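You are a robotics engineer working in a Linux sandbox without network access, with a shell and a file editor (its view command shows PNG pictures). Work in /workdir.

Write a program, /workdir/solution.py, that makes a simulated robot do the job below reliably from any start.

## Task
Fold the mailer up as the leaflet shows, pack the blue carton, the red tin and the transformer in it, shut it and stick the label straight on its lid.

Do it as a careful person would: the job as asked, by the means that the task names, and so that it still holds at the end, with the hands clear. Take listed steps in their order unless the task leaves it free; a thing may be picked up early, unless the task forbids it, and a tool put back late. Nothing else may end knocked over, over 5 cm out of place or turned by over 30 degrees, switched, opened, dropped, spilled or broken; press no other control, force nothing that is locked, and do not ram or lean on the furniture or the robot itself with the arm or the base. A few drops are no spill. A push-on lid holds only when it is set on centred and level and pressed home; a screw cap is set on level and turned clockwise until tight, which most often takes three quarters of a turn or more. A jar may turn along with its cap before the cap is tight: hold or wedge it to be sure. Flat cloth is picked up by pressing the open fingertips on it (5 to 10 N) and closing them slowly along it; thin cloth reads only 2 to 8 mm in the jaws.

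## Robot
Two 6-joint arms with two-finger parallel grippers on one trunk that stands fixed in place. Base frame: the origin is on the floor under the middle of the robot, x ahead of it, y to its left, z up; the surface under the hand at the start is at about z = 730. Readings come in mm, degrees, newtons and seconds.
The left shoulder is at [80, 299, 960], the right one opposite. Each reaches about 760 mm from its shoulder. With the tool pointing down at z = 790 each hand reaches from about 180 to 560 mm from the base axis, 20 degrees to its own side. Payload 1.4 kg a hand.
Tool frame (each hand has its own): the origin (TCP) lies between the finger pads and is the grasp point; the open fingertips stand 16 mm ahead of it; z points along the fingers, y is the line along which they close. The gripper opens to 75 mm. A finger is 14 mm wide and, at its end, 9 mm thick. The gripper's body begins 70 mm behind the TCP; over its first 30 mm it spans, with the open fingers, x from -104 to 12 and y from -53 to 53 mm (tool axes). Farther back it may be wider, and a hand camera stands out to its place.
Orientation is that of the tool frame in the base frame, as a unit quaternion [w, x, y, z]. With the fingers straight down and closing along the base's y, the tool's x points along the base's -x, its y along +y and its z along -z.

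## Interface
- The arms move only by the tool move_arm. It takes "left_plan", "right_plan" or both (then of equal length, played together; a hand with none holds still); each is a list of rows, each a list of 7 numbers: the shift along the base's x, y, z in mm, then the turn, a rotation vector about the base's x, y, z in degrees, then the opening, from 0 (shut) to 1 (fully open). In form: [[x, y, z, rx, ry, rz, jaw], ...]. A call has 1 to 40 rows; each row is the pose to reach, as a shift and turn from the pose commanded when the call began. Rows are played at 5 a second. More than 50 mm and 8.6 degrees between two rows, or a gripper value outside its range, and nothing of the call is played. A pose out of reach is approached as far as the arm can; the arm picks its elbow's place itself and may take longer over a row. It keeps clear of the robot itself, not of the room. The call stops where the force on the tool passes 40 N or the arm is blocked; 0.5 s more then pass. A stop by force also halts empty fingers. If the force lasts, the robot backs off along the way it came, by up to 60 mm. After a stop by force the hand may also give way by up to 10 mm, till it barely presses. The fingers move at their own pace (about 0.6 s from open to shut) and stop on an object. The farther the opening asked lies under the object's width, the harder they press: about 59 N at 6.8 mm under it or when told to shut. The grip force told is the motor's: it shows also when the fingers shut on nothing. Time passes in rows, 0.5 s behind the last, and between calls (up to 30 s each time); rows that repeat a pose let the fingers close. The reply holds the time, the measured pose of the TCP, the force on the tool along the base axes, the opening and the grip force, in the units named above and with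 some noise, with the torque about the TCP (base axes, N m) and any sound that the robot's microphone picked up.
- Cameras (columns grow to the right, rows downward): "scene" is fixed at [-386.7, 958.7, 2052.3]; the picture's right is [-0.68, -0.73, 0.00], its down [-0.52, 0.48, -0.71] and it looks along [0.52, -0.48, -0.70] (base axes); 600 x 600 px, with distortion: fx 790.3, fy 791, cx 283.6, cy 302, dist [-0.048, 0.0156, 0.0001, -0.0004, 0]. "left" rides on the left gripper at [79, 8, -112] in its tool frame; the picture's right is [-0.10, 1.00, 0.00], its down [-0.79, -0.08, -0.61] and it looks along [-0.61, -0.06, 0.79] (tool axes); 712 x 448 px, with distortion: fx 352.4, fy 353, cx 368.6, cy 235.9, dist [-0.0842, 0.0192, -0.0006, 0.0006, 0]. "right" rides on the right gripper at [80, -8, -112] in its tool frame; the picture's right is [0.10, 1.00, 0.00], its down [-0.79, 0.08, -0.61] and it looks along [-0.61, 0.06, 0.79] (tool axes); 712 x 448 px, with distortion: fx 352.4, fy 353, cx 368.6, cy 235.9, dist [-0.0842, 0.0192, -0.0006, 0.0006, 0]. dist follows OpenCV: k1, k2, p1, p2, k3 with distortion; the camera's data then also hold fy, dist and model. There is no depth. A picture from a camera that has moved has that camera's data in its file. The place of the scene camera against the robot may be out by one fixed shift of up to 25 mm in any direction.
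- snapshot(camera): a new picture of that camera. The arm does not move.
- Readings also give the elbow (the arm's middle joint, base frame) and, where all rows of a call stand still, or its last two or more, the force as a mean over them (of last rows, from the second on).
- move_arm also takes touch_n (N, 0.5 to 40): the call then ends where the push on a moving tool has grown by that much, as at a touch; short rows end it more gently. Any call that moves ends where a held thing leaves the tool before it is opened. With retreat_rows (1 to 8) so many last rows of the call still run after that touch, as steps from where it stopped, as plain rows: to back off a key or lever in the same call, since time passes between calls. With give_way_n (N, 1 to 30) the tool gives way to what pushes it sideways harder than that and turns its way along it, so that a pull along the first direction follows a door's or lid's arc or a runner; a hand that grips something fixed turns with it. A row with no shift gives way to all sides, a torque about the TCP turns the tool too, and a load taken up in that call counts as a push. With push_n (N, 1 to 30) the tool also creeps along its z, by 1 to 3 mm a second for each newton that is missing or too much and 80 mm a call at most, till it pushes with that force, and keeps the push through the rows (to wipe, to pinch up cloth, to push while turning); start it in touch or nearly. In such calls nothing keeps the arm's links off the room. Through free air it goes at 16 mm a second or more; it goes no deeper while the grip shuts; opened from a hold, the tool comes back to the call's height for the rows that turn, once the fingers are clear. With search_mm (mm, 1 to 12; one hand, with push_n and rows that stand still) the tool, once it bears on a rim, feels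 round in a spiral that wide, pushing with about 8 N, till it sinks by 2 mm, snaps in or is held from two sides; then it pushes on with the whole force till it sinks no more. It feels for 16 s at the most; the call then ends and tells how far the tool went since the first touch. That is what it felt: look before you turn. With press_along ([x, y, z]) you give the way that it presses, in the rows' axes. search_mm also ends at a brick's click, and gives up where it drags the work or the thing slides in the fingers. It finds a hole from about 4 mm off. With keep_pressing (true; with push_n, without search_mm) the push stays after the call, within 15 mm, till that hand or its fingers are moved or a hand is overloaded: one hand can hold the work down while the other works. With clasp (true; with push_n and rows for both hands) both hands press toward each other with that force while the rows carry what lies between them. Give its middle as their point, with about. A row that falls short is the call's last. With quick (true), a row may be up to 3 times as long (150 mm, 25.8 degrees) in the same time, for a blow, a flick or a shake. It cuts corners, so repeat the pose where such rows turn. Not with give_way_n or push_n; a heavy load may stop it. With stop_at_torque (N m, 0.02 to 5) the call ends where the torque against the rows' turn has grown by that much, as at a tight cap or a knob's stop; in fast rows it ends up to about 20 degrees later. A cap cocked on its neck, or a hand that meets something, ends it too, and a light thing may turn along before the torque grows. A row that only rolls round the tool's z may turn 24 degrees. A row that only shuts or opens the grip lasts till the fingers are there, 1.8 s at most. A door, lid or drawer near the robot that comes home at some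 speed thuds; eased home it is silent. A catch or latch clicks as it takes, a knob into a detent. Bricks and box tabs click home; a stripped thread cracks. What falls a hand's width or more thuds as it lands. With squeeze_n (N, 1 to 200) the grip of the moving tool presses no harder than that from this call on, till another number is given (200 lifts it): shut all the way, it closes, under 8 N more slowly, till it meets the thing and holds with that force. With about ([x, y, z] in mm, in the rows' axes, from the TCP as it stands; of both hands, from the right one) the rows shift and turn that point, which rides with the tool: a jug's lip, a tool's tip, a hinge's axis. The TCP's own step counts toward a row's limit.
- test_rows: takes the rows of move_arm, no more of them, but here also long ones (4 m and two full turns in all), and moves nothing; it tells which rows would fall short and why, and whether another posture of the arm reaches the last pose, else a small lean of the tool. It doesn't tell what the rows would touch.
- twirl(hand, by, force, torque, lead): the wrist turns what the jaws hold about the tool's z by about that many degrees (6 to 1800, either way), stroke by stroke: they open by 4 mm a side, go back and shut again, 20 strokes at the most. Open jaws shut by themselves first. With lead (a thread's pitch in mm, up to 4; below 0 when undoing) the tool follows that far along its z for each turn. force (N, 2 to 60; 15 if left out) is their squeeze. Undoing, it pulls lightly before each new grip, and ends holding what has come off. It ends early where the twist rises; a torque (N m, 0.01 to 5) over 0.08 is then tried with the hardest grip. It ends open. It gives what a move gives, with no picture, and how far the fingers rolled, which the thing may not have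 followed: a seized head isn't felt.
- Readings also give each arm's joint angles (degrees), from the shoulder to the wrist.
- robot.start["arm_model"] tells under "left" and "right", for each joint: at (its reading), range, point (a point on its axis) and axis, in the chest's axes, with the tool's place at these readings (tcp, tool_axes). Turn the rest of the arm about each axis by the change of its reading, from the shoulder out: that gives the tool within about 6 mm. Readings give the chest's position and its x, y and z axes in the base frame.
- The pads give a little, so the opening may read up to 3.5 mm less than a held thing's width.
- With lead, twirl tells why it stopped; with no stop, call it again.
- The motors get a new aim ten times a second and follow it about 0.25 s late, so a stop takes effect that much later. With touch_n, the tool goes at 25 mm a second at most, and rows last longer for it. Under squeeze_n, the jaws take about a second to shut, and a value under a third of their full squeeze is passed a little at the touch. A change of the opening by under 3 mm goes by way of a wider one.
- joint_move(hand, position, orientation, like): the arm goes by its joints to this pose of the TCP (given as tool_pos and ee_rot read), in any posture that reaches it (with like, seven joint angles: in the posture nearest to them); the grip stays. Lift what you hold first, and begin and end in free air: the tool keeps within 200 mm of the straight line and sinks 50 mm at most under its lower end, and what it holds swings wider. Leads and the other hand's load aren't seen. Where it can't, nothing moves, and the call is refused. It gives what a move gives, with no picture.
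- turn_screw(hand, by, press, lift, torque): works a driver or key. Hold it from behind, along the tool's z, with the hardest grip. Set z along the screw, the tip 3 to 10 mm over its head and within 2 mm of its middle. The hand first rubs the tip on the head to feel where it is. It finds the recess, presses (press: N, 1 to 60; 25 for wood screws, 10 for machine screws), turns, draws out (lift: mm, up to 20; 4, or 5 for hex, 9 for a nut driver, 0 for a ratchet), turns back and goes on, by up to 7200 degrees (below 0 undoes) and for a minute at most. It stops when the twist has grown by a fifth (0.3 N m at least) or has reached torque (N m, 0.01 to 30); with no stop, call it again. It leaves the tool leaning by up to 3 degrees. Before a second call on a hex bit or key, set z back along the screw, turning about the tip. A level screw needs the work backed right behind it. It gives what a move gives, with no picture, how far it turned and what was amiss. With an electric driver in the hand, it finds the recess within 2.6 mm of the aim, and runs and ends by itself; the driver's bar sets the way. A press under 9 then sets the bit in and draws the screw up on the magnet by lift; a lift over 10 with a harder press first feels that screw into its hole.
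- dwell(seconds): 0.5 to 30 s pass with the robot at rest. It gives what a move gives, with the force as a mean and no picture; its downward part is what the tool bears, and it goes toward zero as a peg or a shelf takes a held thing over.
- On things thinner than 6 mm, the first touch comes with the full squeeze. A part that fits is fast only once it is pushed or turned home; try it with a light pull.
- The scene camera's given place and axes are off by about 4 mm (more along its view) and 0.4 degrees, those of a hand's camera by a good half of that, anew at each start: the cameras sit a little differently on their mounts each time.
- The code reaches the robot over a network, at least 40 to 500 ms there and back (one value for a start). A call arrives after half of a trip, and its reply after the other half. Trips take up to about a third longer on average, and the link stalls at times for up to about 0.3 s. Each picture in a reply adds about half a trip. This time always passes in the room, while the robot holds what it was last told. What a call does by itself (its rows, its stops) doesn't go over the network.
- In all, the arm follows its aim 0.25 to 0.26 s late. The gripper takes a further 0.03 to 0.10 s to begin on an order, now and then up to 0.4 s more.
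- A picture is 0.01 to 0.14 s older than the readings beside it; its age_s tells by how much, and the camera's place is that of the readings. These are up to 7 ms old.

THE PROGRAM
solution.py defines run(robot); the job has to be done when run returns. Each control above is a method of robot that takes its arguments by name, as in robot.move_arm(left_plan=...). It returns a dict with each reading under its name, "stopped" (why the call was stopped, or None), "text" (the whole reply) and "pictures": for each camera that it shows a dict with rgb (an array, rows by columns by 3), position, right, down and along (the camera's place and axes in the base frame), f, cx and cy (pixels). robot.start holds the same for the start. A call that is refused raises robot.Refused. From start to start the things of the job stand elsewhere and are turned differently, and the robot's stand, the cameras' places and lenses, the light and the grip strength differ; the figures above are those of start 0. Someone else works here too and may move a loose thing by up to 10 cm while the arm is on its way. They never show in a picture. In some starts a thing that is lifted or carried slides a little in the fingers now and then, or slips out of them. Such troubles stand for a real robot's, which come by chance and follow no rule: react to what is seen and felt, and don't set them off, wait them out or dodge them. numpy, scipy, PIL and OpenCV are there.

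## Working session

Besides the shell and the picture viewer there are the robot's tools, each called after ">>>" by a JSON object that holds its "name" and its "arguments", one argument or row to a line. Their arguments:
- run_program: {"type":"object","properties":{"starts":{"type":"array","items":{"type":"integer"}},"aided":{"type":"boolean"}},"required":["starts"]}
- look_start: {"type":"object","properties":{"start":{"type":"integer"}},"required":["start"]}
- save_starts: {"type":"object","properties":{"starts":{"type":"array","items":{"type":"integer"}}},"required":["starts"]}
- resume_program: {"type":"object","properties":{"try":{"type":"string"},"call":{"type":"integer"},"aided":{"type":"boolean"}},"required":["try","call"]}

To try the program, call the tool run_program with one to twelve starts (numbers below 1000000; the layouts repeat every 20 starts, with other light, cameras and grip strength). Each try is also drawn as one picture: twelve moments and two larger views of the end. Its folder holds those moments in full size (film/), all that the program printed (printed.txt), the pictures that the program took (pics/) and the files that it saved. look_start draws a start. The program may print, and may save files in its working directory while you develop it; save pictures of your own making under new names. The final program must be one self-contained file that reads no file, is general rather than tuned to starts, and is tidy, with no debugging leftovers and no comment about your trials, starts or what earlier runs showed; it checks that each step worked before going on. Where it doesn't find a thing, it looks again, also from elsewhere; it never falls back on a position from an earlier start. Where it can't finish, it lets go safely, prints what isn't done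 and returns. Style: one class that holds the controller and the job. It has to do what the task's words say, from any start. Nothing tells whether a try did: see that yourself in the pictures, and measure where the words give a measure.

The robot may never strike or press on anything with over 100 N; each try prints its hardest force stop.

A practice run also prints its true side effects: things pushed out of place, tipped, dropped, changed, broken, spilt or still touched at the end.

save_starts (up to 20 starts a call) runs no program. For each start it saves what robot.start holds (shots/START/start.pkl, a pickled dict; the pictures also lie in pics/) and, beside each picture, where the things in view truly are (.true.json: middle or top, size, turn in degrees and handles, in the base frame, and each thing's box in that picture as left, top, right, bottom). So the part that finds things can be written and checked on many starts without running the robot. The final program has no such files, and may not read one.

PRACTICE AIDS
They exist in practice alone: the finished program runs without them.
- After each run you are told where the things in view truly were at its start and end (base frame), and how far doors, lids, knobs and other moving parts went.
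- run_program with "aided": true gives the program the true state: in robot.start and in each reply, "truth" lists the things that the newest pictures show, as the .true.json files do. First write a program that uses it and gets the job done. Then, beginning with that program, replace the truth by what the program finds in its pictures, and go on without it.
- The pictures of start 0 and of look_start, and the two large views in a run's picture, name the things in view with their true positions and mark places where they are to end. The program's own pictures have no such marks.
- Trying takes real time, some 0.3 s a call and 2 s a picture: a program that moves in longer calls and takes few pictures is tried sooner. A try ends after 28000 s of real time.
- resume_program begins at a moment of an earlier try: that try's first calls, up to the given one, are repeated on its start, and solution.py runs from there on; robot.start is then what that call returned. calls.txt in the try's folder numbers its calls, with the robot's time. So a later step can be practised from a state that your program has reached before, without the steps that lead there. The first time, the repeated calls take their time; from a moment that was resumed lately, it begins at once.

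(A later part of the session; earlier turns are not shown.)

```bash
cd /workdir; ls; ls dev
```

```text
__pycache__
dev
pics
runs
shots
solution.py
start0
__pycache__
base.py
build.sh
core.py
devkit.py
e1.py
e10.py
e11.py
e12.py
e13.py
e14.py
e15.py
e16.py
e17.py
e18.py
e19.py
e2.py
e20.py
e21.py
e22.py
e3.py
e4.py
e5.py
e6.py
e7.py
e8.py
e9.py
geo.py
kin.py
last.sh
mont.py
off.py
offl.py
p1.py
p10.py
p11.py
p2.py
p3.py
p4.py
p5.py
p6.py
p7.py
p8.py
p9.py
pics.sh
plan.py
tri.py
vis.py
```

```bash
cd /workdir; cat dev/core.py
```

```text
"""Folds a roll-end mailer, packs three goods in it, shuts it and labels it."""
import re
from collections import namedtuple

import cv2
import numpy as np
from scipy.optimize import least_squares
from scipy.spatial.transform import Rotation

HANDS = ("left", "right")
SIDE = {"left": 1, "right": -1}
JOINTS = [0, 1, 3, 4, 5, 6]
DOWN = np.diag([-1.0, 1.0, -1.0])
TIP = 16.0
STIFFNESS = np.array([290, 300, 320, 25, 15.5, 9])
Waypoint = namedtuple("Waypoint", "pos rot jaw push", defaults=[np.zeros(3)])
FINGERTIPS = np.array([[5.3, -39.5, 15.2], [5.3, 39.5, 15.2]])
BOARD_Z = 741.0
CARD = 2.6
HALF_BLANK = [
    (-107, 0), (-108.5, 5.3), (-112.3, 9.1), (-117.5, 10.5), (-117.5, 90), (-115.5, 90),
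    (-113.5, 120), (-99.5, 146), (-66, 146), (-62, 142), (-60.5, 142), (-60.5, 151.5),
    (-56.7, 151.5), (-53.7, 215.6), (-42, 215.6), (-41, 218.3), (-21, 218.3), (-20, 215.6),
    (20, 215.6), (21, 218.3), (41, 218.3), (42, 215.6), (53.7, 215.6), (56.7, 151.5),
    (60.5, 151.5), (60.5, 142), (62, 142), (66, 146), (99.5, 146), (113.5, 120), (115.5, 90),
    (117.5, 90), (119, 82), (122, 94), (128.2, 103.9), (137.3, 112.6), (151.3, 122.6),
    (168, 131.8), (208.1, 131.8), (226.2, 82), (232, 82), (232, 78), (265, 78), (274, 75),
    (281, 69), (284, 60), (284, 0)]


class Packer:
    class Failed(Exception):
        """A step of the job could not be done."""

    def __init__(self, robot):
        self.robot = robot
        self.state = robot.start
        self.chest = np.array(robot.start["chest position"], float)
        self.model = {h: self.read_model(robot.start["arm_model"][h]) for h in HANDS}
        self.error = {h: np.zeros(21) for h in HANDS}
        self.command = {h: self.read_pose(h) for h in HANDS}
        self.jaw = {h: 1.0 for h in HANDS}
        self.goal = dict.fromkeys(HANDS)
        self.views = []
        self.box = None

    # ---- geometry

    @staticmethod
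    def turn(x=0.0, y=0.0, z=0.0):
        return Rotation.from_rotvec([x, y, z], degrees=True).as_matrix()

    @staticmethod
    def turn_between(a, b):
        """The rotation vector, in degrees, that takes orientation a to b."""
        return Rotation.from_matrix(b @ a.T).as_rotvec(degrees=True)

    @staticmethod
    def about(axis, angle):
        x, y, z = axis
        k = np.array([[0, -z, y], [z, 0, -x], [-y, x, 0]])
        return np.eye(3) + np.sin(angle) * k + (1 - np.cos(angle)) * k @ k

    @staticmethod
    def unit(v):
        v = np.asarray(v, float)
        return v / (np.linalg.norm(v, axis=-1, keepdims=True) + 1e-12)

    # ---- the arms' kinematics

    def read_model(self, m):
        return dict(
            at=np.radians(m["at"])[JOINTS], range=np.radians(m["range"])[JOINTS],
            point=np.array(m["point"])[JOINTS] + self.chest,
            axis=self.unit(np.array(m["axis"])[JOINTS]), tcp=np.array(m["tcp"]) + self.chest,
            axes=Rotation.from_matrix(np.array(m["tool_axes"]).T).as_matrix())

    def read_pose(self, hand):
        w, x, y, z = self.state[hand + "_ee_rot"]
        return (np.array(self.state[hand + "_tool_pos"], float),
                Rotation.from_quat([x, y, z, w]).as_matrix())

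    def chain(self, hand, q):
        """The tool's pose and each joint's point and axis at these angles."""
        m = self.model[hand]
        rot, shift, points, axes = np.eye(3), np.zeros(3), [], []
        for point, axis, angle in zip(m["point"], m["axis"], q - m["at"]):
            point, axis = rot @ point + shift, rot @ axis
            step = self.about(axis, angle)
            rot, shift = step @ rot, step @ (shift - point) + point
            points.append(point)
            axes.append(axis)
        return rot @ m["tcp"] + shift, rot @ m["axes"], np.array(points), np.array(axes)

    def solve(self, hand, pos, rot, q):
        """Joint angles for a pose, searched from q, and what is left of the error."""
        limits = self.model[hand]["range"]
        for _ in range(60):
            p, r, points, axes = self.chain(hand, q)
            miss = np.r_[pos - p, np.radians(self.turn_between(r, rot)) * 200]
            if np.linalg.norm(miss) < 0.03:
                break
            jac = np.vstack([np.cross(axes, p - points).T, 200 * axes.T])
            step = np.linalg.solve(jac.T @ jac + 25 * np.eye(6), jac.T @ miss)
            q = np.clip(q + step * min(1, 0.3 / np.abs(step).max()), limits[:, 0], limits[:, 1])
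        return q, np.linalg.norm(miss)

    def joints(self, hand):
        q = np.radians(self.state[hand + "_joint angles"])[JOINTS]
        return self.solve(hand, *self.read_pose(hand), q)[0]

    def true_pose(self, hand, q, error=None):
        """Where the tool really is at these joint readings."""
        error = self.error[hand] if error is None else error
        pos, rot = self.chain(hand, q + np.radians(error[:6]))[:2]
        base, lean = self.model[hand]["point"][0], self.turn(*error[9:12])
        return lean @ (pos + rot @ error[18:21] - base) + base + error[6:9], lean @ rot

    def true_joints(self, hand, pos, rot, q):
        """The joint readings at which the tool really has this pose, and the miss."""
        error = self.error[hand]
        base, lean = self.model[hand]["point"][0], self.turn(*error[9:12])
        offset = np.radians(error[:6])
        pos = lean.T @ (pos - rot @ error[18:21] - base - error[6:9]) + base
        q, miss = self.solve(hand, pos, lean.T @ rot, q + offset)
        return q - offset, miss

    def pose(self, hand):
        return self.true_pose(hand, self.joints(hand))

    def aim(self, hand):
        """The true pose that the hand is now commanded to."""
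        return self.true_pose(hand, self.solve(hand, *self.command[hand], self.joints(hand))[0])

    def tip(self, hand):
        pos, rot = self.pose(hand)
        return pos + TIP * rot[:, 2]

    def reaches(self, hand, pos, rot, margin=4.0):
        q, miss = self.true_joints(hand, pos, rot, self.model[hand]["at"])
        limits = self.model[hand]["range"]
        room = np.degrees(np.minimum(q - limits[:, 0], limits[:, 1] - q))
        return miss < 0.5 and room.min() > margin and q[2] > np.radians(25)

    # ---- motion

    def move(self, left=None, right=None, step=35.0, hold=0, **options):
        """Takes one hand or both through lists of waypoints; tells whether they got to the end."""
        paths = {h: p for h, p in zip(HANDS, (left, right)) if p}
        last = {h: self.goal[h] or Waypoint(*self.aim(h), self.jaw[h]) for h in paths}
        joints = {h: self.joints(h) for h in paths}
        rows = []
        for k in range(max(map(len, paths.values()))):
            goal = {h: Waypoint(*p[min(k, len(p) - 1)]) for h, p in paths.items()}
            swings = {h: self.swing(h, last[h], goal[h], joints[h]) for h in paths}
            count = int(np.ceil(max(max(
                np.linalg.norm(goal[h].pos - last[h].pos) / step, swings[h][0] / 7,
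                np.linalg.norm(np.subtract(goal[h].push, last[h].push)) / 4, 0.5) for h in paths)))
            for share in np.arange(1, count + 1) / count:
                row = {}
                for h in paths:
                    pos = last[h].pos + share * (goal[h].pos - last[h].pos)
                    push = last[h].push + share * np.subtract(goal[h].push, last[h].push)
                    joints[h], miss = self.true_joints(h, pos, swings[h][1](share), joints[h])
                    if miss > 15:
                        raise self.Failed(f"the {h} hand cannot reach {np.round(pos)}")
                    row[h] = (*self.chain(h, self.braced(h, joints[h], push))[:2], goal[h].jaw)
                rows.append(row)
            last = goal
        rows += rows[-1:] * hold
        self.goal.update(last)
        while rows:
            if not self.play(rows[:40], **options):
                self.goal = dict.fromkeys(HANDS)
                return False
            rows = rows[40:]
        return True

    def swing(self, hand, start, goal, q):
        """How far the tool turns between two waypoints, and its orientation on the way.

        A wide turn follows the joints, so that the wrist takes the way round that it can."""
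        turn = self.turn_between(start.rot, goal.rot)
        if np.linalg.norm(turn) < 60:
            return np.linalg.norm(turn), lambda share: self.turn(*(share * turn)) @ start.rot
        end = self.true_joints(hand, goal.pos, goal.rot, self.model[hand]["at"])[0]

        def between(share):
            return self.true_pose(hand, q + share * (end - q))[1] if share < 1 else goal.rot

        return 10 * max(np.linalg.norm(self.turn_between(between(k / 10), between((k + 1) / 10)))
                        for k in range(10)), between

    def braced(self, hand, q, push):
        """The joint command under which the soft joints stay at q while the fingertips push."""
        pos, rot, points, axes = self.chain(hand, q)
        return q + np.cross(axes, pos + TIP * rot[:, 2] - points) @ push / 1000 / STIFFNESS

    def play(self, rows, **options):
        """Plays rows of commanded poses, and goes on where card leaving the jaws has cut the call short."""
        for _ in range(4):
            plans = {}
            for h in rows[0]:
                pos, rot = self.command[h]
                plans[h + "_plan"] = [
                    [float(v) for v in (*(row[h][0] - pos), *self.turn_between(rot, row[h][1]), row[h][2])]
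                    for row in rows]
            self.state = self.robot.move_arm(**plans, **options)
            if not self.state["stopped"] and "out of reach" not in self.state["text"]:
                for h, (pos, rot, jaw) in rows[-1].items():
                    self.command[h], self.jaw[h] = (pos, rot), jaw
                return True
            named = re.search(r"in row (\d+)", self.state["text"])
            rest = rows[int(named.group(1)) - 1:] if named else rows[-1:]
            rest = [{**{h: (*self.command[h], self.jaw[h]) for h in HANDS}, **row} for row in rest]
            for h in HANDS:
                self.command[h], self.jaw[h] = self.read_pose(h), rest[0][h][2]
            if "left the tool" not in str(self.state["stopped"]):
                break
            rows = [{h: self.part_way(self.command[h], rest[0][h], k / 3) for h in HANDS} for k in (1, 2)] + rest
            if len(rows) > 40:
                return self.play(rows[:20], **options) and self.play(rows[20:], **options)
        return False

    def part_way(self, start, end, share):
        turn = self.turn(*(share * self.turn_between(start[1], end[1])))
        return start[0] + share * (end[0] - start[0]), turn @ start[1], end[2]

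    def at(self, tip, rot, jaw=0.0):
        """The waypoint that puts the fingertips at this place."""
        return np.asarray(tip, float) - TIP * rot[:, 2], rot, jaw

    def settle(self, hand, goal, tolerance=0.6, tries=3):
        """Goes to a waypoint in free air and takes out what the soft joints leave of the way."""
        pos, rot, jaw = goal[:3]
        self.move(**{hand: [goal]}, hold=1)
        for _ in range(tries):
            now, aim = self.pose(hand), self.aim(hand)
            if np.linalg.norm(pos - now[0]) < tolerance:
                break
            self.move(**{hand: [(aim[0] + 0.8 * (pos - now[0]), aim[1], jaw)]}, hold=1)

    def park_pose(self, hand):
        return np.array([270.0, SIDE[hand] * 340 + 50, 1000.0]), DOWN, self.jaw[hand]

    # ---- cameras

    def look(self, camera):
        return self.view(camera, self.robot.snapshot(camera=camera)["pictures"][camera])

    def view(self, camera, picture):
        """A picture with its lens, its corrected pose and its colour measures."""
        rgb = picture["rgb"].astype(np.float32)
        axes = np.array([picture["right"], picture["down"], picture["along"]]).T
        view = dict(
            camera=camera, rgb=rgb, dist=np.array(picture["dist"], float),
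            focal=np.array([picture["f"], picture.get("fy", picture["f"])]),
            centre=np.array([picture["cx"], picture["cy"]]),
            pos=np.array(picture["position"], float), rot=Rotation.from_matrix(axes).as_matrix(),
            redness=np.log((rgb[..., 0] + 8) / (rgb[..., 1] + 8)),
            warmth=rgb[..., 0] - 0.5 * (rgb[..., 1] + rgb[..., 2]))
        if camera in HANDS:
            pos, rot = self.read_pose(camera)
            view["q"] = self.joints(camera)
            pos, rot = self.chain(camera, view["q"])[:2]
            view["mount"] = rot.T @ (view["pos"] - pos), rot.T @ view["rot"]
            view["pos"], view["rot"] = self.camera_pose(view)
        return view

    def camera_pose(self, view, error=None):
        error = self.error[view["camera"]] if error is None else error
        pos, rot = self.true_pose(view["camera"], view["q"], error)
        offset, axes = view["mount"]
        return pos + rot @ (offset + error[12:15]), rot @ self.turn(*error[15:18]) @ axes

    @staticmethod
    def project(view, points, pose=None):
        pos, rot = pose or (view["pos"], view["rot"])
        c = (np.asarray(points, float) - pos) @ rot
        x, y = (c[..., i] / np.maximum(c[..., 2], 1e-3) for i in (0, 1))
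        k1, k2, p1, p2, k3 = view["dist"]
        r2 = np.minimum(x * x + y * y, 3.0)
        gain = 1 + r2 * (k1 + r2 * (k2 + r2 * k3))
        u = x * gain + 2 * p1 * x * y + p2 * (r2 + 2 * x * x)
        v = y * gain + p1 * (r2 + 2 * y * y) + 2 * p2 * x * y
        return np.stack([u, v], -1) * view["focal"] + view["centre"]

    @staticmethod
    def sample(image, pixels):
        pixels = np.clip(pixels, -99, 9999).astype(np.float32)
        return cv2.remap(image, pixels[..., 0], pixels[..., 1], cv2.INTER_LINEAR)

    def plan_view(self, view, image, xs, ys, z):
        """The picture as seen from above, on a grid in the level plane at height z."""
        x, y = np.meshgrid(xs, ys, indexing="ij")
        return self.sample(image, self.project(view, np.stack([x, y, np.full(x.shape, z)], -1)))

    # ---- the flat blank as a calibration target

    @staticmethod
    def blank_outline():
        half = np.array(HALF_BLANK, float)
        return np.vstack([half, half[-2:0:-1] * [1, -1]])

    def placed(self, points, box=None):
        """Points of the mailer's own frame in the room."""
        x, y, yaw = self.box if box is None else box
        return np.asarray(points, float) @ self.turn(z=yaw).T + [x, y, BOARD_Z]

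    def blank_marks(self):
        """Points along the blank's outline and the outward direction at each."""
        outline = np.c_[self.blank_outline(), np.full(len(self.blank_outline()), CARD)]
        points, normals = [], []
        for a, b in zip(outline, np.roll(outline, -1, 0)):
            length, along = np.linalg.norm(b - a), self.unit(b - a)
            count = int((length - 3) / 5) if length > 9 else 0
            for s in 1.5 + (np.arange(count) + 0.5) / max(count, 1) * (length - 3):
                points.append(a + s * along)
                normals.append([-along[1], along[0], 0])
        return np.array(points), np.array(normals)

    def spot_blank(self, views):
        """A rough place of the flat blank: the best match of its shape, card inside, mat around."""
        cell = 4.0
        xs, ys = np.arange(0, 950, cell), np.arange(-350, 600, cell)
        evidence = sum(np.clip(self.plan_view(v, v["redness"], xs, ys, BOARD_Z + CARD) / 0.2, -1, 1)
                       for v in views)
        best = (-np.inf, None)
        for yaw in range(-30, 31, 3):
            corners = self.blank_outline() @ self.turn(z=yaw)[:2, :2].T / cell + [45, 70]
            shape = np.zeros((130, 140), np.uint8)
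            cv2.fillPoly(shape, [np.round(corners[:, ::-1]).astype(np.int32)], 1)
            kernel = np.ones((11, 11), np.uint8)
            rim, ring = shape - cv2.erode(shape, kernel), cv2.dilate(shape, kernel) - shape
            pattern = rim / rim.sum() - ring / ring.sum()
            score = cv2.matchTemplate(evidence, pattern.astype(np.float32), cv2.TM_CCORR)
            i, j = np.unravel_index(score.argmax(), score.shape)
            best = max(best, (score[i, j], (xs[i + 45], ys[j + 70], float(yaw))))
        return np.array(best[1]), best[0]

    def card_edges(self, view, points, normals, pose, reach):
        """Where card meets mat near these model points: pixels, their normals, and which count."""
        pixels = self.project(view, points, pose)
        along = self.unit(self.project(view, points + np.cross(normals, [0, 0, 0.5]), pose) - pixels)
        across = along[:, ::-1] * [1, -1]
        across *= np.sign(np.sum(across * (self.project(view, points + normals / 2, pose) - pixels), 1))[:, None]
        steps = np.arange(-reach - 6, reach + 6.01, 0.5)
        grid = pixels[:, None] + steps[None, :, None] * across[:, None]
        red, warm = (sum(self.sample(view[key], grid + k * along[:, None]) for k in (-1, 0, 1)) / 3
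                     for key in ("redness", "warmth"))
        i = np.arange(12, len(steps) - 12)
        drop = warm[:, i - 2] - warm[:, i + 2]
        score = drop * ((red[:, i - 6] > 0.12) & (np.minimum(red[:, i + 8], red[:, i + 12]) < -0.08))
        rows, peak = np.arange(len(points)), np.clip(score.argmax(1), 1, len(i) - 2)
        before, top, after = (drop[rows, peak + k] for k in (-1, 0, 1))
        shift = steps[i][peak] + np.clip((before - after) / np.minimum(before - 2 * top + after, -1e-6), -2, 2) / 4
        size = np.array(view["redness"].shape[::-1])
        ahead = self.unit(points - pose[0]) @ pose[1][:, 2] > 0.5
        good = (score[rows, peak] > 6) & ahead & np.all((pixels > 8) & (pixels < size - 8), axis=1)
        return pixels + shift[:, None] * across, across, good

    def match_blank(self, view, box):
        """Adds the blank's edges to a view; tells whether enough of them agree."""
        marks, normals = self.blank_marks()
        points, normals = self.placed(marks, box), normals @ self.turn(z=box[2]).T
        pos, rot = view["pos"], view["rot"]
        for reach in (30, 20, 12, 6, 3):
            found, across, good = self.card_edges(view, points, normals, (pos, rot), reach)
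            if good.sum() < 40:
                return False

            def misfit(x):
                pixels = self.project(view, points[good], (pos + x[:3], self.turn(*x[3:]) @ rot))
                pull = x * np.repeat([1, 3], 3) * (0.01 if reach < 10 else 0.1)
                return np.r_[np.sum((pixels - found[good]) * across[good], 1), pull]

            fit = least_squares(misfit, np.zeros(6), loss="cauchy", f_scale=max(0.5, reach / 5))
            pos, rot = pos + fit.x[:3], self.turn(*fit.x[3:]) @ rot
        close = np.abs(fit.fun[:-6]) < 1.2
        view["edges"] = marks[good][close], found[good][close], across[good][close]
        return close.sum() >= 50 and close.mean() > 0.8

    def fingertips(self, views):
        """The two open fingertips in a hand's pictures, where they stand still against card and mat."""
        colour = np.mean([np.linalg.norm(v["rgb"] - v["rgb"].mean(2, keepdims=True), axis=2)
                          + 0.3 * v["rgb"].mean(2) for v in views], 0).astype(np.float32)
        found = []
        for near in self.project(views[0], FINGERTIPS, views[0]["mount"]):
            u, v = np.meshgrid(near[0] + np.arange(-28, 28, 0.25), near[1] + np.arange(-22, 40, 0.25))
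            patch = self.sample(colour, np.stack([u, v], -1))
            finger, beyond = np.percentile(patch[-40:], 15), np.median(patch[:24])
            _, labels, stats, _ = cv2.connectedComponentsWithStats((patch < (finger + beyond) / 2).astype(np.uint8))
            if len(stats) < 2 or beyond < 1.5 * finger:
                return None
            mask = labels == 1 + stats[1:, cv2.CC_STAT_AREA].argmax()
            end = mask & (v < v[mask].min() + 4)
            found.append([u[end].mean(), v[end].mean()])
        return np.array(found)

    def fit_arms(self):
        """Fits both arms' errors and the blank's place to all matched views."""
        spread = np.repeat([0.4, 3, 8, 0.3, 1.5, 0.25, 3], 3)
        prior = np.r_[spread, spread, 100, 100, 30]
        start = np.r_[self.error["left"], self.error["right"], self.box]
        centre = np.r_[np.zeros(42), self.box]
        own = {h: [v for v in self.views if v["camera"] == h] for h in HANDS}
        tips = {h: self.fingertips(own[h]) if len(own[h]) > 3 else None for h in HANDS}

        def errors(x):
            return {"left": x[:21], "right": x[21:42]}

        def of_views(x):
            for view in self.views:
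                marks, found, across = view["edges"]
                pose = self.camera_pose(view, errors(x)[view["camera"]])
                pixels = self.project(view, self.placed(marks, x[42:]), pose)
                yield np.sum((pixels - found) * across, 1) / np.sqrt(len(marks))

        def of_tips(x):
            for hand, error in errors(x).items():
                if tips[hand] is not None:
                    offset, axes = own[hand][0]["mount"]
                    mount = offset + error[12:15], self.turn(*error[15:18]) @ axes
                    yield 0.7 * (self.project(own[hand][0], FINGERTIPS, mount) - tips[hand]).ravel()

        fit = least_squares(lambda x: np.concatenate([*of_views(x), *of_tips(x), 0.25 * (x - centre) / prior]),
                            start, x_scale=prior, max_nfev=12)
        self.error, self.box = errors(fit.x), fit.x[42:]
        self.goal = dict.fromkeys(HANDS)
        return np.array([np.linalg.norm(r) for r in of_views(fit.x)])

    def gaze(self, target, rot, distance):
        """The waypoint from which a hand's camera sees the target just beyond the fingertips."""
        return target - rot @ (np.array([79, 0, -112]) + distance * np.array([-0.42, 0, 0.91])), rot, 1.0

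    def calibrate(self):
        views = [self.view(c, p) for c, p in self.robot.start["pictures"].items()]
        self.box, _ = self.spot_blank(views)
        self.move(**{h: [self.park_pose(h)] for h in HANDS})
        for hand in HANDS:
            s = SIDE[hand]
            for yaw, pitch, roll, ahead, distance in (
                    (0, 10, 0, 10, 320), (-40, 5, 0, 20, 290), (-80, -15, 0, 20, 260), (-50, -30, -20, 60, 240),
                    (0, -20, -25, 90, 240), (35, 0, -30, 30, 260), (0, 15, 10, 0, 230), (-30, 0, 25, 20, 250),
                    (0, -30, 0, 130, 230)):
                for back in (0, 20, 40, 60, 80):
                    rot = self.turn(z=s * yaw) @ self.turn(y=pitch) @ self.turn(x=s * roll) @ DOWN
                    goal = self.gaze(self.placed([ahead - back, s * (20 + back), 0]), rot, distance)
                    if self.reaches(hand, *goal[:2]):
                        break
                else:
                    continue
                self.move(**{hand: [goal]}, hold=1)
                view = self.look(hand)
                if self.match_blank(view, self.box):
                    self.views.append(view)
                    if sum(v["camera"] == hand for v in self.views) in (1, 3):
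                        self.fit_arms()
            self.move(**{hand: [self.park_pose(hand)]})
        return self.fit_arms()
```

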